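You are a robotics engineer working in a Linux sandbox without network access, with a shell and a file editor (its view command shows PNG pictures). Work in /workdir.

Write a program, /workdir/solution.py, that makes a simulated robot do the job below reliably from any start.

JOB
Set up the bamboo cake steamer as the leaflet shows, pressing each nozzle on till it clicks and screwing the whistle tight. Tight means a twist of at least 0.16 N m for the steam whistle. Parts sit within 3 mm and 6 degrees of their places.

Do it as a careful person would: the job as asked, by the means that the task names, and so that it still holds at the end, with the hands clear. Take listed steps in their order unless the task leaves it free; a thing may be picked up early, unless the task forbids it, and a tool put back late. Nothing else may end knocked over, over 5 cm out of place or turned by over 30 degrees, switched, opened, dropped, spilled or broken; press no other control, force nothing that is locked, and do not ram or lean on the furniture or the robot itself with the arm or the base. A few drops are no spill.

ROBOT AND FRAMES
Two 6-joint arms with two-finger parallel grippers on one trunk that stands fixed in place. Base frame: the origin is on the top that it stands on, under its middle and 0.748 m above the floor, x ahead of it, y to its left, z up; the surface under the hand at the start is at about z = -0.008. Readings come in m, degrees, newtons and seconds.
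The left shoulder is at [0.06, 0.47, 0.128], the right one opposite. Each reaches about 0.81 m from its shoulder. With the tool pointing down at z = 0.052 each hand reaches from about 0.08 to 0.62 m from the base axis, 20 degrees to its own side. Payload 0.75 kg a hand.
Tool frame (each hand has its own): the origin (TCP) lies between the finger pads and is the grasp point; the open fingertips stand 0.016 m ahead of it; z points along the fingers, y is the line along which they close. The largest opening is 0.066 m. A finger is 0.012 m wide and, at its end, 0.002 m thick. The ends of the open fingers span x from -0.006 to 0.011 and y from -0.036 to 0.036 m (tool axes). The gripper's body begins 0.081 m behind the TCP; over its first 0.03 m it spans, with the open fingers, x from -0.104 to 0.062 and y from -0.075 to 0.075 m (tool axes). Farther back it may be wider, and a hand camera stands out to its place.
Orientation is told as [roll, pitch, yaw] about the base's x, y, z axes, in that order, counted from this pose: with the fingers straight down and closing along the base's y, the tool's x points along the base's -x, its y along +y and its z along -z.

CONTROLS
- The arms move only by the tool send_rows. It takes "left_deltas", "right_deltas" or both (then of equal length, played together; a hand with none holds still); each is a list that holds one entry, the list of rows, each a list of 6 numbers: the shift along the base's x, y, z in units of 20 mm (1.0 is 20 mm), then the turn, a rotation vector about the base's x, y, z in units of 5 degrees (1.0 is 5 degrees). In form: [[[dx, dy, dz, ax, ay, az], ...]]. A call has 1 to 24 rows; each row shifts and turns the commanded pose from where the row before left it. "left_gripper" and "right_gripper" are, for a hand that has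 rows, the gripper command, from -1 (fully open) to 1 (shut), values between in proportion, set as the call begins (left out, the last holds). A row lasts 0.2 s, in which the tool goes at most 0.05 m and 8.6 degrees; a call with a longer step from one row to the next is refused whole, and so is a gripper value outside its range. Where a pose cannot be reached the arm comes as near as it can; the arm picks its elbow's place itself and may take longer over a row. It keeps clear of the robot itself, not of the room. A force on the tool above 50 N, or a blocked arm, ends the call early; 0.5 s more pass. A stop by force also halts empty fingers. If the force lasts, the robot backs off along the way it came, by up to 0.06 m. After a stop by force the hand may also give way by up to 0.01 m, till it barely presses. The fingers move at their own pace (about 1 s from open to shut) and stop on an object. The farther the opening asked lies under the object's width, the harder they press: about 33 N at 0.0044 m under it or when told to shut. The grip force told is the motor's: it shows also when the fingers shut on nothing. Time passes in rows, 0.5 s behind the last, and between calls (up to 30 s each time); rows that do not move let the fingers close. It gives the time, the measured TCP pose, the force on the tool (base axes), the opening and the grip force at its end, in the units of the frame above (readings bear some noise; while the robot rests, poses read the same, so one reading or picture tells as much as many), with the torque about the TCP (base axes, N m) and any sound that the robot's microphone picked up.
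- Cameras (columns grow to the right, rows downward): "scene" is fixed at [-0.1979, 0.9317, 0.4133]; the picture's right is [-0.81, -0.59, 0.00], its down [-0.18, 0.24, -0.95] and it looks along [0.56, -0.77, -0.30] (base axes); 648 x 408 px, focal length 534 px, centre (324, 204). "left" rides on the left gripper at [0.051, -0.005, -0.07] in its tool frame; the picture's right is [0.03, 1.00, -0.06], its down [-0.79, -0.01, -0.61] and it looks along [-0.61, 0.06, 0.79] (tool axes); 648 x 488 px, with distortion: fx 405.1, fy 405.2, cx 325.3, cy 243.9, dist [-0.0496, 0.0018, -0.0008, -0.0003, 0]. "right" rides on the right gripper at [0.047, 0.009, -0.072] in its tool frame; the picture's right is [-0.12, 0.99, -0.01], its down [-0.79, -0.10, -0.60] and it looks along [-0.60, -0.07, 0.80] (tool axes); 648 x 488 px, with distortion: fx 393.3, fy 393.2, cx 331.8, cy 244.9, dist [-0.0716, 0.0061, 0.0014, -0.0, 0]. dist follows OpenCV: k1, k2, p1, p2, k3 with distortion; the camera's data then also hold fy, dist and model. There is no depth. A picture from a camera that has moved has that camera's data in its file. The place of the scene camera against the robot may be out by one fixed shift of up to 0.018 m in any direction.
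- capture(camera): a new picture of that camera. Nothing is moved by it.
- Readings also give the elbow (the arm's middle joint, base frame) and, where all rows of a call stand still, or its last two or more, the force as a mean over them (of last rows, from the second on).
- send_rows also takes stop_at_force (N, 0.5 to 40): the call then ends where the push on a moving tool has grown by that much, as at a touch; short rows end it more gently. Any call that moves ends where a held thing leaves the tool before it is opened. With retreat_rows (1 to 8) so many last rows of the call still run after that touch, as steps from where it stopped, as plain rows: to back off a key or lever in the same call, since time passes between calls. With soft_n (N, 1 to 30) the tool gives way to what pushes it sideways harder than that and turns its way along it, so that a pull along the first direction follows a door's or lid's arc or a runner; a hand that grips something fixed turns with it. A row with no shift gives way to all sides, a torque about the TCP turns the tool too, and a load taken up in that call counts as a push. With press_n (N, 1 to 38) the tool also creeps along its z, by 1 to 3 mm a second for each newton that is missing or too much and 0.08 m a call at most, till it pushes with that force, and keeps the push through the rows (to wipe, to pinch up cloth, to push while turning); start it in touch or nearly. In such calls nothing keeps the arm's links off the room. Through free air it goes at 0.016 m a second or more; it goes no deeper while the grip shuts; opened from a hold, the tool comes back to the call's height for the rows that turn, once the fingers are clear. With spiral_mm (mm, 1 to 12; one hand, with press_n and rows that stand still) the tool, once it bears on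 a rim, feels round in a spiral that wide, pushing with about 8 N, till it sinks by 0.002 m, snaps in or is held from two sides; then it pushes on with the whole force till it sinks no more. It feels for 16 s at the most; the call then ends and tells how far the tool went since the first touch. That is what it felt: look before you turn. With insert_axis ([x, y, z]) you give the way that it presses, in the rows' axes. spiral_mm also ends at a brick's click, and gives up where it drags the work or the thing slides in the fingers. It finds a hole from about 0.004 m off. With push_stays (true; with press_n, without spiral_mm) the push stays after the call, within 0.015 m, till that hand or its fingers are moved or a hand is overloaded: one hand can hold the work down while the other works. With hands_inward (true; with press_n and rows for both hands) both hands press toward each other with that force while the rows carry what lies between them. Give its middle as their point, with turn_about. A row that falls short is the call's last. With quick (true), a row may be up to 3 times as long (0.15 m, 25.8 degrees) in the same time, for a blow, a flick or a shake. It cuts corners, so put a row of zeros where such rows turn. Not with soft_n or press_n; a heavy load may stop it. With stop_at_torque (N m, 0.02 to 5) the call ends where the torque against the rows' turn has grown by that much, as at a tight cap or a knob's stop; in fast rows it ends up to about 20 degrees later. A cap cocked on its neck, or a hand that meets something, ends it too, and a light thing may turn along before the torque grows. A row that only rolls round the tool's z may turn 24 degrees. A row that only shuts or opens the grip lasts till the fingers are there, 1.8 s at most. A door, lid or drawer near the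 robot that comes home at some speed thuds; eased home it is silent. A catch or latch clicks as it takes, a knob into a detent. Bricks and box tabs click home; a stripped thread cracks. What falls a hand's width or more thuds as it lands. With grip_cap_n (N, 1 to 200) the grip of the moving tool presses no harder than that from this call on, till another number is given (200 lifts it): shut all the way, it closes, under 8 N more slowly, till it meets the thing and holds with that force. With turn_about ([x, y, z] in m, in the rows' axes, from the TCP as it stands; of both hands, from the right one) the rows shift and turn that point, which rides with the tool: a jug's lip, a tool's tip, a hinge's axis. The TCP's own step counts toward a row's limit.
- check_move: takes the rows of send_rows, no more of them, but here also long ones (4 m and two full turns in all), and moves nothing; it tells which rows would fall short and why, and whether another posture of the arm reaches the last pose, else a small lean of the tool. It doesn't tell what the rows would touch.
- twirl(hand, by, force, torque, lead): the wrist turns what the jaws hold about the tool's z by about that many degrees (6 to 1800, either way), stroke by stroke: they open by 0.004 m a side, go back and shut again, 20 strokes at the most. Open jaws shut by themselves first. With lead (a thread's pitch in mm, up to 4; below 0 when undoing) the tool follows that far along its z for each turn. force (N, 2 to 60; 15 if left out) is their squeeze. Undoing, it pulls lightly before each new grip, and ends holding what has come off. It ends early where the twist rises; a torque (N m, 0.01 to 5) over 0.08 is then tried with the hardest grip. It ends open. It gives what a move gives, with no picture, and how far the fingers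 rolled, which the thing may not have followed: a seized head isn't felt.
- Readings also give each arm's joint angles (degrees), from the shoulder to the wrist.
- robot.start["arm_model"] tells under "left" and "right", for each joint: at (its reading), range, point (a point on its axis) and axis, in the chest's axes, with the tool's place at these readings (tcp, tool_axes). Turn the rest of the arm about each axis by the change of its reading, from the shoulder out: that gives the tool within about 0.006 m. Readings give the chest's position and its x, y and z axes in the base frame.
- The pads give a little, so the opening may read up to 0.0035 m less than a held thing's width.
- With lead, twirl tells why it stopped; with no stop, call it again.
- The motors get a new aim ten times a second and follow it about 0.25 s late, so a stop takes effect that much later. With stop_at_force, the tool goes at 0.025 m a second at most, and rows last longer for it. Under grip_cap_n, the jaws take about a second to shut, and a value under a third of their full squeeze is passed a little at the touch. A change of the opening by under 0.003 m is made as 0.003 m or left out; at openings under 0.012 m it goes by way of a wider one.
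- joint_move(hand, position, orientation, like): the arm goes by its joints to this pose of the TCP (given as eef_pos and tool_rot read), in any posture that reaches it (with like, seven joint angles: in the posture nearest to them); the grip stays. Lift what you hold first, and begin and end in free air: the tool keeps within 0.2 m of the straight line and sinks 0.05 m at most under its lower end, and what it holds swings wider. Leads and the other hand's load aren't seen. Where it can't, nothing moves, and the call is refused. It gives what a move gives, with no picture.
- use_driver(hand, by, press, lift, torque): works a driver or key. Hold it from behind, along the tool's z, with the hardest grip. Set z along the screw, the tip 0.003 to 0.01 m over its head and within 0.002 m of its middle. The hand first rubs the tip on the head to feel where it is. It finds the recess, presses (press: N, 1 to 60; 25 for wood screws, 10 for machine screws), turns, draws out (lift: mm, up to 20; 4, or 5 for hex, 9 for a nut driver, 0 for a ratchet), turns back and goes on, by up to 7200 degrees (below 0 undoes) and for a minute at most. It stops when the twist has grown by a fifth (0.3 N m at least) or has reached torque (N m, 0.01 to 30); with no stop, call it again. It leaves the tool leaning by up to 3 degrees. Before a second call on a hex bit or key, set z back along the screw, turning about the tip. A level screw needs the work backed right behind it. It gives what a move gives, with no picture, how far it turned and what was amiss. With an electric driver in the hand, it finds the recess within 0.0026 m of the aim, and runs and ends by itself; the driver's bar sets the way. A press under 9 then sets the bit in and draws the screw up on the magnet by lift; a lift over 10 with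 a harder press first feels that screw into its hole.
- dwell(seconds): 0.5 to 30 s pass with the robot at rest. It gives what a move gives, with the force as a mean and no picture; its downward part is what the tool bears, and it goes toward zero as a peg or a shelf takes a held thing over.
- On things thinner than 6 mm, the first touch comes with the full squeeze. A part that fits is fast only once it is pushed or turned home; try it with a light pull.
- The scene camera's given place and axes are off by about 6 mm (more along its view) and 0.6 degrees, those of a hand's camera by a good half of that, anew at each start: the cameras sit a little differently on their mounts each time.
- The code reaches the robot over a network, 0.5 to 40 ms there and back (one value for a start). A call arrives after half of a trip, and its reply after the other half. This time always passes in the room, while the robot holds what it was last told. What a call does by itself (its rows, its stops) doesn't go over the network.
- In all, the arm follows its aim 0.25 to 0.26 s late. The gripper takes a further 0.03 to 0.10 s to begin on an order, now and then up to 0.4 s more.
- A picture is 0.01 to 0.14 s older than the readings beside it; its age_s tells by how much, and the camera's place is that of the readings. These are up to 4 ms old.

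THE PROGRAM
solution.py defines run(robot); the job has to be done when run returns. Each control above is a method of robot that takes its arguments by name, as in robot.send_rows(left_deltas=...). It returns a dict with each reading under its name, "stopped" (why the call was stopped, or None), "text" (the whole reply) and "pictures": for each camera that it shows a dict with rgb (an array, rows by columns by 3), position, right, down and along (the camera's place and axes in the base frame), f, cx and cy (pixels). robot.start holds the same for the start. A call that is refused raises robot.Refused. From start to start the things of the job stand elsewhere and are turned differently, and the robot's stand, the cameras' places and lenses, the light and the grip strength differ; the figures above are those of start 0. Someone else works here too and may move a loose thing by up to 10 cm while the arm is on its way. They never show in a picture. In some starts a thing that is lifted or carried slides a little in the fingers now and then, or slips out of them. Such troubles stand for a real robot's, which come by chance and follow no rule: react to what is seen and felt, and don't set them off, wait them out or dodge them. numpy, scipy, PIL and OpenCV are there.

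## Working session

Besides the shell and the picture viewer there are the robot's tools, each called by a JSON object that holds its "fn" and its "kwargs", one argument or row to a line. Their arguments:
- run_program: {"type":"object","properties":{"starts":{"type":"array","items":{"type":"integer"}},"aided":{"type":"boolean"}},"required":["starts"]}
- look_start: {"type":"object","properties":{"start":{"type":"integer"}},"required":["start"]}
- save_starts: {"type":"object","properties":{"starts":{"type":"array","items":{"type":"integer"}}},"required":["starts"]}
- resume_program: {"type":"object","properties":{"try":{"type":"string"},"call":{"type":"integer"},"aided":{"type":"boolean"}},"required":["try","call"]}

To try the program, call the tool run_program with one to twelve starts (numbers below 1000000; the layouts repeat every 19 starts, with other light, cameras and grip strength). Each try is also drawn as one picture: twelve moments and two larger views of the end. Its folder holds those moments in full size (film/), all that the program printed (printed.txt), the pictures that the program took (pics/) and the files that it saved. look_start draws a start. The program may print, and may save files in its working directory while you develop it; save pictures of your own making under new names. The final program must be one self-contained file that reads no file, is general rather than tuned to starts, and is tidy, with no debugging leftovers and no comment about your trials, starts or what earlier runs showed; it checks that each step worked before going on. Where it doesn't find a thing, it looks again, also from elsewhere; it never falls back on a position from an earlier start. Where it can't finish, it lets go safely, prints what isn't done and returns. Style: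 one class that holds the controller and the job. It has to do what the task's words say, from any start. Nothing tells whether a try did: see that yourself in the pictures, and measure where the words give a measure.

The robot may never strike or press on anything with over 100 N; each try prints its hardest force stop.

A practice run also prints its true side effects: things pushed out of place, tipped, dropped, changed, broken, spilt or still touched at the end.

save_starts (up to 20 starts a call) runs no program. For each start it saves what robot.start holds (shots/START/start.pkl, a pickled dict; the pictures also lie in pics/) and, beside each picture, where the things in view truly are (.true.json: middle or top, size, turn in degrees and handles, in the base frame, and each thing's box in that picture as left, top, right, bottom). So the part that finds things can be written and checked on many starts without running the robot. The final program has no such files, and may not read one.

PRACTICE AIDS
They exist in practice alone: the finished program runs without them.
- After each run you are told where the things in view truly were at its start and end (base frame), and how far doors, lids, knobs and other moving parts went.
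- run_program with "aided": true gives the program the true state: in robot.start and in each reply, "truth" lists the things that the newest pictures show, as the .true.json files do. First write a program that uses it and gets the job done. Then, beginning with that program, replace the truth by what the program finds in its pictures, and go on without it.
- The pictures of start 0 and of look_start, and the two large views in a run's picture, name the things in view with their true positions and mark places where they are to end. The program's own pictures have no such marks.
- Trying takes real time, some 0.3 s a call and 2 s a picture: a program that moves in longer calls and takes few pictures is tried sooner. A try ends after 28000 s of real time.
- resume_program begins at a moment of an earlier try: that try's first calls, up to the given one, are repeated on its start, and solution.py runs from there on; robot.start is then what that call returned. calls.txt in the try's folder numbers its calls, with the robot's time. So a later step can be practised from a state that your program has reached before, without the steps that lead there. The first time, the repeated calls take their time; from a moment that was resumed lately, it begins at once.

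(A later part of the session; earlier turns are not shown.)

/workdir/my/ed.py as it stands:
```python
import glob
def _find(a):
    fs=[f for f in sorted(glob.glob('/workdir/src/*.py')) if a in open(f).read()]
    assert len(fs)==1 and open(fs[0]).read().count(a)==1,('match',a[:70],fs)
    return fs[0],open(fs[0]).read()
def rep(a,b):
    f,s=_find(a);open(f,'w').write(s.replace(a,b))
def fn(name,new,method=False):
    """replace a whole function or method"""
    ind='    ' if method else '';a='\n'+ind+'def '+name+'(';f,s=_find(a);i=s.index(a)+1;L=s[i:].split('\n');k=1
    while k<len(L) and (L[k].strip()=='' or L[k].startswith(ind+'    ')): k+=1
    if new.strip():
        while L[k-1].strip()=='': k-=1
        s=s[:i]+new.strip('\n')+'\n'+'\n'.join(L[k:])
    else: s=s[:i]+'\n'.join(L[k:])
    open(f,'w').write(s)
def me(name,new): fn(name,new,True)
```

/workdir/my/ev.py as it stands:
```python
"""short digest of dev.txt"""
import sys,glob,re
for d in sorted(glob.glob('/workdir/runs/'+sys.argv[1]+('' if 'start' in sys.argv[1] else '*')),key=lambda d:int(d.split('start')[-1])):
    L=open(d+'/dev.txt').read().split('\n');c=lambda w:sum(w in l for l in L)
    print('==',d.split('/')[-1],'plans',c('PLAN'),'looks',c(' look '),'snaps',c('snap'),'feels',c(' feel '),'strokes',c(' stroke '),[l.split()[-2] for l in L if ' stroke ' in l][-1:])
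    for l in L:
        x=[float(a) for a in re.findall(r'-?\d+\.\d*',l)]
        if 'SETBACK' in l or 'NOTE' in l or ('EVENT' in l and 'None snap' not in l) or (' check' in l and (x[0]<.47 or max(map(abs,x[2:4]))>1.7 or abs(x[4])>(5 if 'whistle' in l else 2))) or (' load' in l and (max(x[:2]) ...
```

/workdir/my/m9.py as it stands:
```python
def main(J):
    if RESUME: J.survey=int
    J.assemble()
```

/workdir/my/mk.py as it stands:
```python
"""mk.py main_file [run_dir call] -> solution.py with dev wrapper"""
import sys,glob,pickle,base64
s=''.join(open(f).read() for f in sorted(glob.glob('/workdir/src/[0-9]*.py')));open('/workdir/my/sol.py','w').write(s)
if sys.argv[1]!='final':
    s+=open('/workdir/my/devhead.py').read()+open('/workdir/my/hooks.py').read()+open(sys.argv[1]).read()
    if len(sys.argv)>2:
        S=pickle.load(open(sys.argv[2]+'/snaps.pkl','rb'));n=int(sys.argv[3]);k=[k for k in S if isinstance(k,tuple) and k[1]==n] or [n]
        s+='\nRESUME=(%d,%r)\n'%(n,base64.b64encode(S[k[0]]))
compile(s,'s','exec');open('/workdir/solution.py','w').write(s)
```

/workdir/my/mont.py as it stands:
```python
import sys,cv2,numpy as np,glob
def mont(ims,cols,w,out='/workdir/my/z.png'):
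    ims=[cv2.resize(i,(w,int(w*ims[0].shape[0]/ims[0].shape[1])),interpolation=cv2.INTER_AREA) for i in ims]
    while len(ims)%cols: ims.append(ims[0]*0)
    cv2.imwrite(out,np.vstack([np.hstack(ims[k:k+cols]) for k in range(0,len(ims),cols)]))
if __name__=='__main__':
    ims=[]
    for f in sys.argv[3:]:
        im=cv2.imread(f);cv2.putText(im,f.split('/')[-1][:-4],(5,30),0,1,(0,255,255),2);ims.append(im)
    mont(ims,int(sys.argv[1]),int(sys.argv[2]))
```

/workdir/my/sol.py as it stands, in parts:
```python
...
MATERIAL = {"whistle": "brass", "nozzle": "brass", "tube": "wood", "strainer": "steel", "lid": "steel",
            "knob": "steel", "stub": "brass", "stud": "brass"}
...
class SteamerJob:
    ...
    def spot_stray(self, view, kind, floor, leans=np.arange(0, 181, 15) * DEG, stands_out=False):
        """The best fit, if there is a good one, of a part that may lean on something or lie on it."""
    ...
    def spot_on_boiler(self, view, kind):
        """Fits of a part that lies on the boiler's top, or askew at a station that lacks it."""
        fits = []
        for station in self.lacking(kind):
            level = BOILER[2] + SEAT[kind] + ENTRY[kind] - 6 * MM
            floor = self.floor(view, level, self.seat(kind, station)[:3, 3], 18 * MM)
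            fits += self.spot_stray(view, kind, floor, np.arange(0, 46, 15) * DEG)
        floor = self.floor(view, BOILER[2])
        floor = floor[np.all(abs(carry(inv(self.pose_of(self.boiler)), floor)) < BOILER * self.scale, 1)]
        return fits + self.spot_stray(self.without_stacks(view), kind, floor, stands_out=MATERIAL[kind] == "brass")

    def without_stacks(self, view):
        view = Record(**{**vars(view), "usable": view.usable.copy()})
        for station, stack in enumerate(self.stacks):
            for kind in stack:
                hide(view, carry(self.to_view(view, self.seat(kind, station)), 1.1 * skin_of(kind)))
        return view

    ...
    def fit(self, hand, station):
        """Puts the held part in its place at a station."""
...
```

```bash
cd /workdir && cat > my/e6.py <<'E'
from ed import *
rep('''        return fits + self.spot_stray(self.without_stacks(view), kind, floor, stands_out=MATERIAL[kind] == "brass")''',
'''        on_top = self.spot_stray(self.without_stacks(view), kind, floor, stands_out=MATERIAL[kind] == "brass")
        return fits + [fit for fit in on_top if fit.merit > 0.58]''')
E
cd my && python e6.py && cd .. && python my/mk.py my/m9.py
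```

```text
(no output)
```

{"fn": "run_program", "kwargs": {
  "starts": [2,4,1,5,6,7],
  "aided": true
}}

```text
start 2: the program ran to its end; ended at 887 s after 591 calls; force stops 0; side effects: none; picture: runs/022_start2/film.png
truly, at the start (base frame, m): cake boiler middle [0.368, 0.019, 0.042], turned -82.0 degrees; bamboo tube middle [0.126, 0.207, 0.031], turned 12.0 degrees; tube strainer middle [0.368, 0.229, 0.019], turned 42.0 degrees; tube lid middle [0.534, -0.465, 0.011], turned -128.0 degrees; bamboo tube middle [0.565, 0.347, 0.031], turned -120.0 degrees; tube strainer middle [0.374, 0.536, 0.019], turned -152.0 degrees; tube lid middle [0.142, -0.112, 0.011], turned 14.0 degrees; bamboo tube middle [0.467, -0.244, 0.031], turned 84.0 degrees; tube strainer middle [0.236, 0.335, 0.019], turned 58.0 degrees; tube lid middle [0.241, 0.012, 0.011], turned 175.0 degrees; bamboo tube middle [0.486, -0.076, 0.031], turned -85.0 degrees; tube strainer middle [0.386, -0.385, 0.019], turned -82.0 degrees; tube lid middle [0.468, -0.321, 0.011], turned -120.0 degrees; steam nozzle middle [0.538, -0.37, 0.008], turned -89.0 degrees; steam nozzle middle [0.268, -0.358, 0.008], turned 77.0 degrees; steam nozzle middle [0.228, 0.228, 0.008], turned 177.0 degrees
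truly, at the end (base frame, m): cake boiler middle [0.368, 0.019, 0.042], turned -82.0 degrees; bamboo tube middle [0.36, 0.077, 0.118], turned 35.0 degrees; tube lid middle [0.378, -0.056, 0.16], turned -73.0 degrees; bamboo tube middle [0.35, 0.143, 0.118], turned 41.0 degrees; tube lid middle [0.361, 0.076, 0.16], turned 42.0 degrees; bamboo tube middle [0.378, -0.056, 0.118], turned 130.0 degrees; tube lid middle [0.35, 0.142, 0.16], turned 165.0 degrees; bamboo tube middle [0.369, 0.009, 0.118], turned -70.0 degrees; tube lid middle [0.368, 0.01, 0.16], turned -78.0 degrees; steam nozzle middle [0.379, -0.056, 0.083], turned -41.0 degrees; steam nozzle middle [0.369, 0.01, 0.083], turned 110.0 degrees; steam nozzle middle [0.349, 0.143, 0.083], turned -175.0 degrees; steam nozzle middle [0.359, 0.077, 0.083], turned -107.0 degrees; steam whistle middle [0.388, -0.117, 0.108], turned 142.0 degrees
the whistle is tightened to 0.55 N m
trying again: the tube isn't where it was
trying again: the tube can't be put there as it is held
the steamer is set up
calls 591 cpu 89

start 4: the program ran to its end; ended at 948 s after 624 calls; force stops 0; side effects: none; picture: runs/022_start4/film.png
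truly, at the start (base frame, m): cake boiler middle [0.404, -0.13, 0.039], turned 88.0 degrees; bamboo tube middle [0.204, -0.283, 0.028], turned -169.0 degrees; tube lid middle [0.382, -0.38, 0.009], turned 67.0 degrees; bamboo tube middle [0.201, 0.361, 0.028], turned -49.0 degrees; tube strainer middle [0.283, 0.373, 0.016], turned 164.0 degrees; tube lid middle [0.286, -0.354, 0.009], turned 172.0 degrees; bamboo tube middle [0.363, 0.183, 0.028], turned 137.0 degrees; tube strainer middle [0.279, 0.294, 0.016], turned 97.0 degrees; tube lid middle [0.485, -0.356, 0.009], turned 132.0 degrees; bamboo tube middle [0.602, -0.473, 0.028], turned -47.0 degrees; tube strainer middle [0.652, -0.321, 0.016], turned 146.0 degrees; tube lid middle [0.065, -0.321, 0.009], turned 67.0 degrees; steam nozzle middle [0.477, 0.292, 0.007], turned 161.0 degrees; steam nozzle middle [0.239, 0.134, 0.007], turned 37.0 degrees; steam nozzle middle [0.122, 0.062, 0.007], turned -139.0 degrees; steam whistle middle [0.536, 0.369, 0.007], turned -169.0 degrees
truly, at the end (base frame, m): cake boiler middle [0.404, -0.13, 0.039], turned 88.0 degrees; bamboo tube middle [0.402, -0.185, 0.11], turned 180.0 degrees; tube lid middle [0.402, -0.247, 0.149], turned 84.0 degrees; bamboo tube middle [0.406, -0.059, 0.11], turned -166.0 degrees; tube lid middle [0.405, -0.122, 0.149], turned -170.0 degrees; bamboo tube middle [0.405, -0.122, 0.11], turned 85.0 degrees; tube strainer middle [0.406, -0.122, 0.109], turned 39.0 degrees; tube lid middle [0.403, -0.185, 0.149], turned 174.0 degrees; bamboo tube middle [0.401, -0.248, 0.11], turned -12.0 degrees; tube lid middle [0.406, -0.059, 0.149], turned 161.0 degrees; steam nozzle middle [0.406, -0.059, 0.077], turned -84.0 degrees; steam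 nozzle middle [0.401, -0.248, 0.077], turned 66.0 degrees; steam nozzle middle [0.404, -0.122, 0.077], turned 5.0 degrees; steam nozzle middle [0.402, -0.185, 0.077], turned 175.0 degrees; steam whistle middle [0.407, 0.0, 0.1], turned 82.0 degrees
the whistle is tightened to 0.56 N m
the steamer is set up
calls 624 cpu 141

start 1: the program ran to its end; ended at 851 s after 562 calls; force stops 0; side effects: none; picture: runs/022_start1/film.png
truly, at the start (base frame, m): cake boiler middle [0.395, -0.026, 0.044], turned -93.0 degrees; bamboo tube middle [0.638, 0.284, 0.033], turned 55.0 degrees; tube strainer middle [0.283, -0.217, 0.019], turned 63.0 degrees; tube lid middle [0.325, 0.225, 0.011], turned 46.0 degrees; bamboo tube middle [0.264, 0.309, 0.033], turned 157.0 degrees; tube strainer middle [0.151, 0.072, 0.019], turned -143.0 degrees; tube lid middle [0.286, -0.427, 0.011], turned -109.0 degrees; bamboo tube middle [0.339, -0.353, 0.033], turned -107.0 degrees; tube strainer middle [0.454, 0.457, 0.019], turned -155.0 degrees; tube lid middle [0.284, 0.043, 0.011], turned 28.0 degrees; bamboo tube middle [0.268, -0.343, 0.033], turned 106.0 degrees; tube strainer middle [0.55, -0.338, 0.019], turned -65.0 degrees; tube lid middle [0.196, 0.004, 0.011], turned -125.0 degrees; steam nozzle middle [0.23, -0.094, 0.008], turned -73.0 degrees; steam nozzle middle [0.162, -0.218, 0.008], turned -57.0 degrees; steam nozzle middle [0.438, -0.353, 0.008], turned -43.0 degrees
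truly, at the end (base frame, m): cake boiler middle [0.395, -0.026, 0.044], turned -93.0 degrees; bamboo tube middle [0.398, 0.035, 0.125], turned 32.0 degrees; tube lid middle [0.402, 0.106, 0.17], turned 31.0 degrees; bamboo tube middle [0.402, 0.106, 0.125], turned 147.0 degrees; tube lid middle [0.391, -0.108, 0.17], turned -72.0 degrees; bamboo tube middle [0.391, -0.108, 0.125], turned -81.0 degrees; tube lid middle [0.398, 0.034, 0.17], turned 18.0 degrees; bamboo tube middle [0.394, -0.036, 0.125], turned 135.0 degrees; tube lid middle [0.394, -0.037, 0.17], turned -143.0 degrees; steam nozzle middle [0.402, 0.107, 0.088], turned -46.0 degrees; steam nozzle middle [0.398, 0.036, 0.088], turned -47.0 degrees; steam nozzle middle [0.395, -0.036, 0.088], turned -47.0 degrees; steam nozzle middle [0.391, -0.107, 0.088], turned 59.0 degrees; steam whistle middle [0.387, -0.173, 0.114], turned -42.0 degrees
the whistle is tightened to 0.35 N m
the steamer is set up
calls 562 cpu 74

start 5: the program ran to its end; ended at 1246 s after 770 calls; force stops 2, the hardest at 57 N; side effects: none; picture: runs/022_start5/film.png
truly, at the start (base frame, m): cake boiler middle [0.316, 0.061, 0.045], turned -93.0 degrees; bamboo tube middle [0.389, 0.303, 0.034], turned 35.0 degrees; tube strainer middle [0.402, -0.005, 0.022], turned 103.0 degrees; tube lid middle [0.198, 0.062, 0.014], turned 176.0 degrees; bamboo tube middle [0.388, -0.277, 0.034], turned 126.0 degrees; tube strainer middle [0.42, 0.063, 0.022], turned 128.0 degrees; tube lid middle [0.248, -0.344, 0.014], turned 41.0 degrees; bamboo tube middle [0.315, -0.291, 0.034], turned 86.0 degrees; tube strainer middle [0.183, 0.366, 0.022], turned 151.0 degrees; tube lid middle [0.418, -0.21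, 0.014], turned 16.0 degrees; bamboo tube middle [0.265, 0.54, 0.034], turned -137.0 degrees; tube strainer middle [0.421, 0.181, 0.022], turned 47.0 degrees; tube lid middle [0.342, 0.408, 0.014], turned -34.0 degrees; steam nozzle middle [0.21, 0.218, 0.012], turned 96.0 degrees; steam nozzle middle [0.227, -0.195, 0.012], turned -70.0 degrees; steam nozzle middle [0.535, -0.15, 0.012], turned -25.0 degrees
truly, at the end (base frame, m): cake boiler middle [0.256, 0.053, 0.045], turned -70.0 degrees; bamboo tube middle [0.389, 0.303, 0.034], turned 35.0 degrees; tube strainer middle [0.402, -0.005, 0.022], turned 103.0 degrees; tube lid middle [0.174, 0.054, 0.014], turned -172.0 degrees; bamboo tube middle [0.388, -0.277, 0.034], turned 126.0 degrees; tube strainer middle [0.42, 0.063, 0.022], turned 128.0 degrees; tube lid middle [0.248, -0.344, 0.014], turned 41.0 degrees; bamboo tube middle [0.315, -0.291, 0.034], turned 86.0 degrees; tube strainer middle [0.183, 0.366, 0.022], turned 151.0 degrees; tube lid middle [0.418, -0.21, 0.014], turned 16.0 degrees; bamboo tube middle [0.265, 0.54, 0.034], turned -137.0 degrees; tube strainer middle [0.421, 0.181, 0.022], turned 47.0 degrees; tube lid middle [0.342, 0.408, 0.014], turned -34.0 degrees; steam nozzle middle [0.214, 0.168, 0.085], turned 157.0 degrees; steam nozzle middle [0.153, 0.279, 0.012], turned -133.0 degrees; steam nozzle middle [0.237, 0.106, 0.085], turned 63.0 degrees
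the whistle is tightened to 0.35 N m
trying again: the left arm was stopped: stopped in row 3 (left hand): the force on the tool passed its limit at 50 N (the readings are from after the stop); the commanded pose is now the measured one
trying again: the left arm was stopped: stopped in row 17 (left hand): the force on the tool passed its limit at 57 N (the readings are from after the stop); the commanded pose is now the measured one
trying again: the nozzle slipped out of the fingers
trying again: the nozzle slipped out of the fingers
trying again: the nozzle slipped out of the fingers
trying again: the nozzle slipped out of the fingers
trying again: the nozzle doesn't go home
trying again: the nozzle doesn't go home
trying again: the nozzle doesn't go home
trying again: the nozzle doesn't go home
trying again: the nozzle doesn't go home
giving up, as the nozzle doesn't go home. Not done: fitting 1 x nozzle, fitting 4 x tube, fitting 4 x strainer, fitting 4 x lid
calls 770 cpu 124

start 6: the program ran to its end; ended at 1046 s after 648 calls; force stops 0; side effects: none; picture: runs/022_start6/film.png
truly, at the start (base frame, m): cake boiler middle [0.361, 0.022, 0.036], turned -104.0 degrees; bamboo tube middle [0.485, 0.395, 0.025], turned -147.0 degrees; tube strainer middle [0.209, 0.243, 0.013], turned 141.0 degrees; tube lid middle [0.491, -0.293, 0.005], turned 174.0 degrees; bamboo tube middle [0.395, 0.297, 0.025], turned 12.0 degrees; tube strainer middle [0.604, 0.258, 0.013], turned -104.0 degrees; tube lid middle [0.457, -0.15, 0.005], turned 16.0 degrees; bamboo tube middle [0.64, 0.329, 0.025], turned 74.0 degrees; tube strainer middle [0.267, 0.119, 0.013], turned -39.0 degrees; tube lid middle [0.17, -0.348, 0.005], turned 171.0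 degrees; bamboo tube middle [0.4, -0.383, 0.025], turned 9.0 degrees; tube strainer middle [0.152, -0.09, 0.013], turned 79.0 degrees; tube lid middle [0.179, -0.249, 0.005], turned 35.0 degrees; steam nozzle middle [0.165, 0.086, 0.002], turned -129.0 degrees; steam nozzle middle [0.503, 0.285, 0.002], turned -143.0 degrees; steam nozzle middle [0.243, -0.033, 0.002], turned -90.0 degrees
truly, at the end (base frame, m): cake boiler middle [0.361, 0.022, 0.036], turned -104.0 degrees; bamboo tube middle [0.392, 0.141, 0.112], turned 177.0 degrees; tube lid middle [0.358, 0.011, 0.153], turned -152.0 degrees; bamboo tube middle [0.358, 0.012, 0.112], turned -19.0 degrees; tube lid middle [0.374, 0.077, 0.153], turned -5.0 degrees; bamboo tube middle [0.374, 0.077, 0.112], turned 35.0 degrees; tube lid middle [0.343, -0.052, 0.153], turned 46.0 degrees; bamboo tube middle [0.342, -0.052, 0.112], turned 47.0 degrees; tube lid middle [0.392, 0.14, 0.153], turned 105.0 degrees; steam nozzle middle [0.375, 0.077, 0.077], turned -104.0 degrees; steam nozzle middle [0.392, 0.142, 0.077], turned -163.0 degrees; steam nozzle middle [0.358, 0.013, 0.077], turned -140.0 degrees; steam nozzle middle [0.342, -0.051, 0.077], turned 162.0 degrees; steam whistle middle [0.326, -0.111, 0.101], turned 86.0 degrees
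the whistle is tightened to 0.53 N m
trying again: the lid doesn't go home
the steamer is set up
calls 648 cpu 129

start 7: the program ran to its end; ended at 959 s after 603 calls; force stops 1, the hardest at 50 N; side effects: putu tube is still touched; picture: runs/022_start7/film.png
truly, at the start (base frame, m): cake boiler middle [0.316, 0.076, 0.035], turned -90.0 degrees; bamboo tube middle [0.295, -0.448, 0.024], turned 22.0 degrees; tube strainer middle [0.323, 0.377, 0.012], turned 176.0 degrees; bamboo tube middle [0.443, 0.489, 0.024], turned 88.0 degrees; tube strainer middle [0.442, 0.296, 0.012], turned -10.0 degrees; tube lid middle [0.232, 0.348, 0.005], turned 100.0 degrees; bamboo tube middle [0.339, -0.182, 0.024], turned -18.0 degrees; tube strainer middle [0.487, 0.358, 0.012], turned 66.0 degrees; tube lid middle [0.391, -0.373, 0.005], turned 123.0 degrees; bamboo tube middle [0.606, 0.343, 0.024], turned -20.0 degrees; tube strainer middle [0.188, 0.276, 0.012], turned 4.0 degrees; tube lid middle [0.418, 0.041, 0.005], turned -106.0 degrees; steam nozzle middle [0.233, -0.263, 0.003], turned 70.0 degrees; steam nozzle middle [0.479, -0.304, 0.003], turned -130.0 degrees; steam nozzle middle [0.097, -0.089, 0.003], turned 140.0 degrees; steam nozzle middle [0.055, -0.343, 0.003], turned 127.0 degrees
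truly, at the end (base frame, m): cake boiler middle [0.31, 0.07, 0.035], turned -91.0 degrees; bamboo tube middle [0.309, -0.001, 0.106], turned 105.0 degrees; tube strainer middle [0.351, 0.293, 0.003], turned -156.0 degrees; tube lid middle [0.155, -0.022, 0.005], turned 5.0 degrees; bamboo tube middle [0.313, 0.286, 0.01], turned -79.0 degrees; tube strainer middle [0.426, 0.3, 0.012], turned -43.0 degrees; tube lid middle [0.232, 0.348, 0.005], turned 100.0 degrees; bamboo tube middle [0.31, 0.062, 0.106], turned -1.0 degrees; tube strainer middle [0.307, 0.129, 0.105], turned 27.0 degrees; tube lid middle [0.391, -0.373, 0.005], turned 123.0 degrees; bamboo tube middle [0.305, 0.511, 0.215], turned 11.0 degrees; tube strainer middle [0.188, 0.276, 0.012], turned 4.0 degrees; tube lid middle [0.418, 0.041, 0.005], turned -106.0 degrees; steam nozzle middle [0.31, 0.062, 0.073], turned 98.0 degrees; steam nozzle middle [0.311, 0.187, 0.073], turned -108.0 degrees; steam nozzle middle [0.31, 0.124, 0.073], turned 169.0 degrees
the whistle is tightened to 0.37 N m
trying again: the right arm was stopped: stopped in row 3 (right hand): the force on the tool passed its limit at 50 N (the readings are from after the stop); the commanded pose is now the measured one
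the strainer covers its seat, but can't be made out well
trying again: the strainer isn't where it was
trying again: the strainer isn't where it was
trying again: the strainer isn't where it was
trying again: the strainer isn't where it was
trying again: the strainer isn't where it was
trying again: the strainer isn't where it was
trying again: the strainer isn't where it was
trying again: the strainer isn't where it was
trying again: the strainer isn't where it was
trying again: the strainer isn't where it was
trying again: the strainer isn't where it was
giving up, as the strainer isn't where it was. Not done: fitting 2 x strainer, fitting 4 x lid
calls 603 cpu 121
```

```bash
cd /workdir && python my/ev.py 022 | cut -c1-150
```

```text
== 022_start1 plans 18 looks 60 snaps 4 feels 1 strokes 6 ['240']
[97] check whistle ok m0.71 q0.74 [-1. -0.9 6.2 0.2 -0.4 -0. ]
[208] check nozzle ok m0.74 q0.76 [-0.5 -0.3 2.1 0. -0. -0. ]
== 022_start2 plans 21 looks 68 snaps 4 feels 2 strokes 4 ['240']
[304] SETBACK the tube isn't where it was
[333] SETBACK the tube can't be put there as it is held
[582] check lid ok m0.69 q0.68 [ 0.2 -0.4 2.2 0. -0.1 -0. ]
[584] check lid ok m0.77 q0.80 [ 0.4 -0.8 2.5 -0.1 -0.2 0. ]
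== 022_start4 plans 21 looks 69 snaps 4 feels 4 strokes 10 ['135']
== 022_start5 plans 17 looks 71 snaps 4 feels 51 strokes 5 ['240']
[294] EVENT stopped in row 3 (left hand): the force on the tool passed its limit at 50 N (the readings are from after the stop); the commanded pose is
[295] SETBACK the left arm was stopped: stopped in row 3 (left hand): the force on the tool passed its limit at 50 N (the readings are from after the 
[296] EVENT stopped in row 17 (left hand): the force on the tool passed its limit at 57 N (the readings are from after the stop); the commanded pose i
[297] SETBACK the left arm was stopped: stopped in row 17 (left hand): the force on the tool passed its limit at 57 N (the readings are from after the
[298] EVENT stopped in row 12 (left hand): the held thing left the tool; the commanded pose is now the measured one None
[300] SETBACK the nozzle slipped out of the fingers
[311] EVENT stopped in row 6 (left hand): the held thing left the tool; the commanded pose is now the measured one None
[313] SETBACK the nozzle slipped out of the fingers
[322] EVENT stopped in row 7 (left hand): the held thing left the tool; the commanded pose is now the measured one None
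[324] SETBACK the nozzle slipped out of the fingers
[333] EVENT stopped in row 7 (left hand): the held thing left the tool; the commanded pose is now the measured one None
[335] SETBACK the nozzle slipped out of the fingers
[344] EVENT None pop
[347] load m0.77 0.76 [-1.4 0. 3.3 -0. -6.5 0. ] w 28.1/29.5 tilt 0
[373] load m0.36 0.74 [ 0.1 0.1 -5.3 -0. 0.7 -0. ] w 28.2/29.5 tilt 6
[390] SETBACK the nozzle doesn't go home
[462] SETBACK the nozzle doesn't go home
[533] SETBACK the nozzle doesn't go home
[605] SETBACK the nozzle doesn't go home
[681] SETBACK the nozzle doesn't go home
[757] SETBACK the nozzle doesn't go home
== 022_start6 plans 21 looks 78 snaps 4 feels 0 strokes 6 ['240']
[582] SETBACK the lid doesn't go home
== 022_start7 plans 26 looks 88 snaps 4 feels 6 strokes 5 ['240']
[206] load m0.71 0.71 [ -0.8 -0.1 -1.2 -0. -17. -0. ] w 26.9/28.3 tilt 25
[262] EVENT stopped in row 3 (right hand): the force on the tool passed its limit at 50 N (the readings are from after the stop); the commanded pose i
[263] SETBACK the right arm was stopped: stopped in row 3 (right hand): the force on the tool passed its limit at 50 N (the readings are from after th
[266] load m0.83 0.83 [ -2.9 -0. -2.4 0. -12.1 -0. ] w 26.9/28.3 tilt 15
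[311] check nozzle ok m0.79 q0.77 [-1.3 -1.6 2.5 0.1 -0.1 0. ]
[512] check strainer NOTE m0.00 q0.16 [ 1.3 -0.1 0.3 0.1 0.1 -0. ]
[514] check strainer NOTE m0.00 q0.02 [-0.1 -0.5 -0.1 -0. 0. -0. ]
[516] check strainer NOTE m0.17 q0.37 [ 2.1 -1.1 0.3 0. 0. 0. ]
[518] check strainer NOTE m0.03 q0.23 [ 0.3 -0.5 0.1 0. 0. 0. ]
[518] check tube NOTE m0.00 q0.06 [-1.4 -3.3 0.6 0.6 0.4 0. ]
[520] SETBACK the strainer isn't where it was
[530] SETBACK the strainer isn't where it was
[537] SETBACK the strainer isn't where it was
[543] SETBACK the strainer isn't where it was
[549] SETBACK the strainer isn't where it was
[556] SETBACK the strainer isn't where it was
[562] SETBACK the strainer isn't where it was
[578] SETBACK the strainer isn't where it was
[584] SETBACK the strainer isn't where it was
[590] SETBACK the strainer isn't where it was
[596] SETBACK the strainer isn't where it was
[602] SETBACK the strainer isn't where it was
```

```bash
cd /workdir && awk -F'[][]' '$2>=268 && $2<=312' runs/022_start5/dev.txt | cut -c1-130; python my/dv.py t 022_start5 282 300 l | cut -c1-200; grep -n "^29[3-8]" runs/022_start5/calls.txt | cut -c1-200
```

```text
[270]  EVENT None snap
[275]   look l [ 0.  -0.2  0.2] str [0, 0, 0, 0, 0]
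[275]  check nozzle ok m0.71 q0.70 [-0.2  0.3  0.9 -0.3  0.1  0. ]
[275] PLAN nozzle [219 213   1] 0 st 0 l tilt 0
[277]   look l [-0.1  0.1  0.1] noz [0, 0, 0, 0, 0]
[285]  load m0.72 0.72 [ 0.1  0.2 -0.1 -0.   0.  -0. ] w 28.2/29.6 tilt 0
[285]   look l [ 0.1 -0.   0. ]  [0, -1, 0, 0, 0]
[290]  lower 1.6 F [1.9, -0.3, 9.3]
[294]  EVENT stopped in row 3 (left hand): the force on the tool passed its limit at 50 N (the readings are from after the stop); 
[295] SETBACK the left arm was stopped: stopped in row 3 (left hand): the force on the tool passed its limit at 50 N (the readings
[296]  EVENT stopped in row 17 (left hand): the force on the tool passed its limit at 57 N (the readings are from after the stop);
[297] SETBACK the left arm was stopped: stopped in row 17 (left hand): the force on the tool passed its limit at 57 N (the reading
[298]  EVENT stopped in row 12 (left hand): the held thing left the tool; the commanded pose is now the measured one None
[300] SETBACK the nozzle slipped out of the fingers
[302]   look l - lid noz [0, -1, 0, 0, 1]
[304]   look l - lid str noz [0, 0, 0, 0, 1]
[304] PLAN nozzle [ 264   39 -246] 1 st 0 l tilt 1
[306]   look l - noz [0, 0, 0, 0, 1]
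[311]  EVENT stopped in row 6 (left hand): the held thing left the tool; the commanded pose is now the measured one None
282 supply/pick l [220.4 214.7  56.2] y-39 F [-1  0 -4] T 0.02 w28.2 32 lead [-0.1 -2.  -0.7  0.1  0.3 -0.3] 
283 bring/travel l [330.9 176.8 143.2] y-44 F [-5  3 -2] T -0.02 w28.2 32 lead [ 0.2 -0.2 -0.8 -0.1  0.1  0.3] 
284 fit/bring l [332.8 176.  127.9] y-45 F [ 1 -1  1] T 0.01 w28.2 31 lead [-0.  -0.1  0.2 -0.1 -0.3 -0.3] 
285 capture
286 fit/insert l [332.  176.6 113.5] y-45 F [1 0 2] T -0.01 w28.2 31 lead [-0.2 -0.2  0.3 -0.  -0.5 -0.5] 
287 insert/settle l [331.6 175.3 107.3] y-45 F [0 0 1] T -0.02 w28.2 32 lead [-0.2 -0.4  0.5 -0.  -0.7 -0.4] 
288 insert/lower l [331.4 175.  102.1] y-45 F [1 0 3] T 0.03 w28.2 32 lead [-0.2 -0.4  0.6  0.  -0.7 -0.4] 
289 insert/lower l [331.5 175.  100.1] y-45 F [1 0 9] T 0.0 w28.2 32 lead [-0.1 -0.2  0.5 -0.  -0.6 -0.3] 
290 lower/bear l [331.7 175.   99.8] y-45 F [2 0 9] T 0.03 w28.2 31 lead [-0.1 -0.6  0.3 -0.  -0.5 -0.4] 
291 press/bear l [331.8 175.1  98.6] y-45 F [2 0 9] T -0.04 w28.1 32 lead [-0.1 -0.2  0.2 -0.1 -0.2 -0.3] 
292 press/bear l [331.7 175.3  98.2] y-45 F [ 1 -1 15] T -0.04 w28.1 31 lead [-0.1  0.6  0.6 -0.1 -0.2 -0.3] 
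293 press/bear l [331.4 176.   95.9] y-45 F [ 2 -1 18] T 0.03 w28.1 32 lead [-0.1  1.3  1.  -0.1 -0.2 -0.3] 
294 press/bear l [331.1 175.7  90.6] y-45 F [0 0 5] T 0.01 w28.2 31 lead [ 0.  -1.  -0.3  0.  -0.1  0. ] {'stopped': 'stopped in row 3 (left hand): the force on the tool passed its limit at 50 N (the 
295 bear/regain_aim l [331.1 175.7  90.6] y-45 F [ 1 -2  5] T 0.0 w28.2 31 lead [ 0.  -1.  -0.3  0.  -0.1  0. ] {'stops so far': '1, the hardest at 50 N'}
296 bring/travel l [223.1 163.3  94.5] y0 F [  5 -11   2] T 0.03 w28.2 32 lead [ 0.  -0.8 -0.3  0.  -0.1  0. ] {'stopped': 'stopped in row 17 (left hand): the force on the tool passed its limit at 57 
297 travel/regain_aim l [222.8 163.2  94.5] y0 F [ 0 -1  3] T 0.01 w28.2 32 lead [ 0.1 -0.8 -0.3  0.  -0.1  0. ] {'stops so far': '2, the hardest at 57 N'}
298 bring/travel l [172.7 174.9  78.8] y-85 F [-2  1  8] T -0.09 w0.0 25 lead [ 0.  -0.8 -0.3  0.  -0.1  0. ] {'stopped': 'stopped in row 12 (left hand): the held thing left the tool; the commanded po
299 travel/regain_aim l [172.7 174.9  78.8] y-85 F [-2  2  6] T 0.01 w0.0 25 lead [ 0.  -0.8 -0.3  0.  -0.1  0. ] {'stops so far': '2, the hardest at 57 N'}
300 travel/check_load r [ 301.4 -513.6  248. ] y-10 F [-1  1  0] T -0.04 w39.8 0 lead [ 0.   0.  -0.2  0.   0.4  0.2] {'stops so far': '2, the hardest at 57 N'}
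293:293 466.6 s send_rows
294:294 467.7 s send_rows
295:295 468.4 s joint_move
296:296 472.3 s send_rows
297:297 473.0 s joint_move
298:298 476.5 s send_rows
```

```bash
cd /workdir && python my/dv.py t 022_start7 252 283 l | cut -c1-170; awk -F'[][]' '$2>=480 && $2<=540' runs/022_start7/dev.txt | cut -c1-130; python my/dv.py t 022_start7 498 512 l | cut -c1-170
```

```text
252 insert/lower r [314.9  69.5  84.6] y65 F [3 5 5] T 0.0 w26.9 33 lead [-0.2  0.4 -1.1  0.3  1.6 -0.5] 
253 insert/lower r [314.3  67.7  84.1] y65 F [ 5  9 12] T -0.04 w26.9 32 lead [-0.2  0.6  0.1  0.3  1.3 -0.5] 
254 lower/bear r [313.4  66.4  83.4] y65 F [ 4 10 10] T 0.02 w26.9 32 lead [-0.2 -0.2 -0.5  0.3  0.7 -0.5] 
255 press/bear r [313.4  66.2  83.3] y65 F [ 6 11 12] T 0.01 w26.9 33 lead [-0.2  0.4 -0.5  0.4  1.1 -0.6] 
256 press/bear r [312.9  64.8  82. ] y65 F [ 4  8 17] T 0.0 w26.9 32 lead [-0.2  1.5 -0.2  0.4  1.2 -0.6] 
257 press/bear r [312.5  63.5  80.4] y65 F [ 4  6 21] T 0.02 w26.9 33 lead [-0.2  2.7  0.1  0.4  1.3 -0.6] 
258 press/bear r [312.5  63.4  80.2] y65 F [ 5 12 28] T 0.05 w26.9 33 lead [-0.1  4.4  0.7  0.4  1.4 -0.6] 
259 press/bear r [312.6  63.5  80. ] y65 F [ 4  7 44] T 0.01 w26.9 33 lead [-0.1  6.   1.4  0.4  1.4 -0.6] 
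260 press/bear r [312.6  63.5  80. ] y65 F [ 3  7 42] T -0.12 w26.9 33 lead [-0.1  5.9  1.3  0.4  1.  -0.6] 
261 press/bear r [312.6  63.5  80. ] y65 F [ 0  1 39] T -0.08 w26.9 32 lead [-0.1  6.   1.2  0.4  0.7 -0.5] 
262 press/bear r [312.4  63.6  80. ] y65 F [0 0 7] T 0.03 w26.9 32 lead [ 0.  -1.6 -0.3  0.  -0.1  0. ] {'stopped': 'stopped in row 3 (right hand): the force on the tool 
263 bear/regain_aim r [312.4  63.6  80. ] y65 F [-1 -3  2] T 0.01 w26.9 33 lead [ 0.  -1.6 -0.3  0.  -0.1  0. ] {'stops so far': '1, the hardest at 50 N'}
264 bring/travel r [194.9  50.3  50.2] y45 F [0 1 1] T -0.02 w26.9 33 lead [ 0.2 -0.4  0.4 -0.4 -0.7  0.4] {'stops so far': '1, the hardest at 50 N'}
265 put_down/bring r [194.7  49.7  31.2] y45 F [1 1 1] T 0.0 w26.9 33 lead [ 0.2 -0.4  0.3 -0.6 -0.5  0.6] {'stops so far': '1, the hardest at 50 N'}
266 capture
267 free_hand/put_down r [194.2  48.5  11.6] y45 F [-2 -7 -1] T 0.0 w26.9 33 lead [-0.2 -0.2 -1.2  0.3  0.7 -0.5] {'stops so far': '1, the hardest at 50 N'}
268 put_down/lower r [194.2  51.5   7.2] y45 F [-2 -6 -1] T 0.0 w26.9 32 lead [-0.2 -0.4 -0.7  0.2 -0.3 -0.2] {'stops so far': '1, the hardest at 50 N'}
269 put_down/lower r [194.4  51.8   6.9] y45 F [ 0  5 12] T -0.02 w26.9 32 lead [-0.2 -0.5  0.6 -0.  -0.4  0. ] {'stops so far': '1, the hardest at 50 N'}
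270 lower/bear r [194.4  51.6   6.9] y45 F [ 0 -1  2] T -0.05 w26.9 32 lead [-0.2 -1.2  0.2 -0.1 -0.4  0. ] {'stops so far': '1, the hardest at 50 N'}
271 withdraw/set_grip r [194.3  51.7   7. ] y45 F [-2 -1  1] T 0.0 w38.8 0 lead [-0.2 -1.2  0.2 -0.1 -0.5  0. ] {'stops so far': '1, the hardest at 50 N'}
272 put_down/withdraw r [179.5  36.3  74.2] y45 F [1 6 0] T 0.01 w38.8 0 lead [ 0.1 -2.6 -0.1  0.1  0.4  0.1] {'stops so far': '1, the hardest at 50 N'}
273 capture
274 pick/travel r [ 208.8 -280.4   75.6] y39 F [2 3 1] T -0.03 w49.6 0 lead [-0.1 -1.3  0.2 -0.2 -0.4  0. ] {'stops so far': '1, the hardest at 50 N'}
275 capture
276 supply/pick r [ 227.1 -267.6   37.3] y39 F [-2 -1  1] T -0.01 w38.8 0 lead [-0.1  0.1 -0.7 -0.2 -0.3  0. ] {'stops so far': '1, the hardest at 50 N'}
277 supply/pick r [ 232.  -263.8   16.9] y39 F [1 1 3] T -0.01 w38.8 0 lead [-0.2  0.3 -0.1  0.4 -0.3 -0.3] {'stops so far': '1, the hardest at 50 N'}
278 pick/settle r [ 232.5 -261.9    9.8] y39 F [0 1 2] T 0.0 w38.8 0 lead [-0.1  0.4 -0.2  0.2 -0.1 -0.1] {'stops so far': '1, the hardest at 50 N'}
279 pick/set_grip r [ 232.5 -261.9    9.4] y39 F [ 0 -1  2] T -0.03 w27.5 32 lead [-0.1  0.3 -0.2  0.2  0.  -0.1] {'stops so far': '1, the hardest at 50 N'}
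280 supply/pick r [ 232.1 -263.5   47.6] y39 F [ 0  0 -3] T 0.0 w27.5 33 lead [ 0.  -1.4 -1.   0.2  0.4 -0.3] {'stops so far': '1, the hardest at 50 N'}
281 bring/travel r [315.4  29.8 162.9] y52 F [-4 -7 -3] T -0.01 w27.5 33 lead [-11.8 -52.1  94.6  -1.  -44.8   3.5] {'stops so far': '1, the hardest at 50 N'}
282 bring/travel r [312.5  66.  128.1] y54 F [-4 -8 -4] T 0.02 w27.5 32 lead [ 0.1 -0.2 -1.5  0.1  0.8 -0.6] {'stops so far': '1, the hardest at 50 N'}
283 fit/bring r [312.9  66.8 109.7] y54 F [ 6 10  1] T 0.0 w27.5 33 lead [-0.1 -3.6  0.9  0.3 -0.7 -0.6] {'stops so far': '1, the hardest at 50 N'}
[487]  lower -0.3 F [1.2, -1.8, 1.8]
[490]   look l [-0.1  0.1 -0. ] str [0, 0, 0, 0, 0]
[490]  check strainer ok m0.73 q0.67 [-0.1 -0.6  0.9 -0.9 -0.9 -0. ]
[490] PLAN strainer [484 359   0] 0 st 1 l tilt 0
[492]   look l - str str [0, 0, 0, 0, 0]
[503]  load m0.60 0.58 [-0.3 -0.  -0.2  0.  -0.4 -0. ] w 8.5/9.9 tilt 1
[503]   look l [-0.  0. -0.] lid [0, 0, 0, -1, 0]
[509]  lower -1.2 F [1.4, -2.5, 1.8]
[512]   look l [-0.1  0.3 -0. ] lid str [0, 0, 0, 0, 0]
[512]  check strainer NOTE m0.00 q0.16 [ 1.3 -0.1  0.3  0.1  0.1 -0. ]
[514]   look l [0.2 0.1 0.1] lid lid str [0, 0, 0, 0, 0]
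[514]  check strainer NOTE m0.00 q0.02 [-0.1 -0.5 -0.1 -0.   0.  -0. ]
[516]   look l [-0.1  0.1  0. ] lid str [0, 0, 0, 0, 0]
[516]  check strainer NOTE m0.17 q0.37 [ 2.1 -1.1  0.3  0.   0.   0. ]
[518]   look l [-0.1  0.   0. ] lid str [0, 0, 0, 0, 0]
[518]  check strainer NOTE m0.03 q0.23 [ 0.3 -0.5  0.1  0.   0.   0. ]
[518]  check tube NOTE m0.00 q0.06 [-1.4 -3.3  0.6  0.6  0.4  0. ]
[518] PLAN strainer [439 297   0] 0 st 2 l tilt 0
[520]   look l -  [0, 0, 0, 0, 0]
[520] SETBACK the strainer isn't where it was
[522]   look l -  [0, 0, 0, -1, 0]
[524]   look l -  [0, 0, 0, -1, 0]
[526]   look l [-0. -0. -0.] lid str [0, 0, 0, -1, 0]
[528]   look l - str [0, 0, 0, 0, 0]
[528] PLAN strainer [436 299   0] 0 st 2 l tilt 0
[530]   look l -  [0, 0, 0, 0, 0]
[530] SETBACK the strainer isn't where it was
[532]   look l - lid [0, 0, 0, -1, 0]
[534]   look l - str [0, 0, 0, 0, 0]
[534] PLAN strainer [431 302   0] 0 st 2 l tilt 5
[537]   look l -  [0, 0, 0, 0, 0]
[537] SETBACK the strainer isn't where it was
[539]   look l -  [0, 0, 0, -1, 0]
498 pick/settle l [482.7 359.6  20.9] y-15 F [ 1 -1 -2] T -0.01 w25.8 0 lead [ 0.  -4.1  1.  -0.  -0.8 -0.3] {'stops so far': '1, the hardest at 50 N'}
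499 pick/set_grip l [483.  360.4  21.3] y-15 F [ 2 -1  0] T 0.01 w8.5 33 lead [ 0.  -4.   0.9 -0.3 -0.7 -0.2] {'stops so far': '1, the hardest at 50 N'}
500 supply/pick l [485.6 360.3  58.4] y-15 F [ 1  0 -4] T -0.02 w8.5 32 lead [-0.1 -3.9  0.2 -0.2 -0.1 -0.3] {'stops so far': '1, the hardest at 50 N'}
501 bring/travel l [310.3 125.2 198.7] y-56 F [ 3 -3  1] T 0.03 w8.5 32 lead [-0.2 -2.6  0.4 -0.4 -0.6 -0.3] {'stops so far': '1, the hardest at 50 N'}
502 fit/bring l [308.6 124.6 184. ] y-56 F [ 4 -6  2] T 0.02 w8.5 33 lead [-0.2 -3.5  0.5 -0.2 -0.6 -0.7] {'stops so far': '1, the hardest at 50 N'}
503 capture
504 fit/insert l [308.2 126.8 173.8] y-56 F [ 4 -4  1] T 0.0 w8.5 33 lead [-0.2 -3.2  0.  -0.1 -0.2 -0.7] {'stops so far': '1, the hardest at 50 N'}
505 insert/settle l [308.2 126.6 172.5] y-56 F [ 4 -5  1] T 0.0 w8.5 32 lead [-0.2 -3.1  0.3 -0.3 -0.5 -0.7] {'stops so far': '1, the hardest at 50 N'}
506 insert/lower l [307.8 127.3 166.3] y-56 F [ 1 -2  1] T 0.03 w8.5 32 lead [-0.2 -1.6 -0.1 -0.4 -0.2 -0.5] {'stops so far': '1, the hardest at 50 N'}
507 insert/lower l [307.8 125.7 154.8] y-56 F [ 1 -1  2] T -0.03 w8.5 33 lead [-0.1 -1.   0.1 -0.4 -0.4  0. ] {'stops so far': '1, the hardest at 50 N'}
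508 insert/lower l [308.  126.4 139.3] y-56 F [ 2 -2  2] T 0.02 w8.5 33 lead [-0.1 -2.2  0.3 -0.3 -0.6 -0.3] {'stops so far': '1, the hardest at 50 N'}
509 insert/lower l [307.5 126.9 129.2] y-56 F [ 1 -2  2] T -0.02 w8.5 32 lead [-0.2 -1.7 -0.  -0.2 -0.3 -0.6] {'stops so far': '1, the hardest at 50 N'}
510 withdraw/set_grip l [308.1 126.7 130.5] y-56 F [ 0 -2  3] T 0.0 w12.2 0 lead [-0.2 -1.6  0.  -0.1 -0.2 -0.7] {'stops so far': '1, the hardest at 50 N'}
511 fit/withdraw l [298.7 140.5 191.8] y-56 F [ 1  0 -3] T -0.01 w12.6 0 lead [-0.  -3.2 -0.5 -0.2 -0.1 -0.3] {'stops so far': '1, the hardest at 50 N'}
512 capture
```

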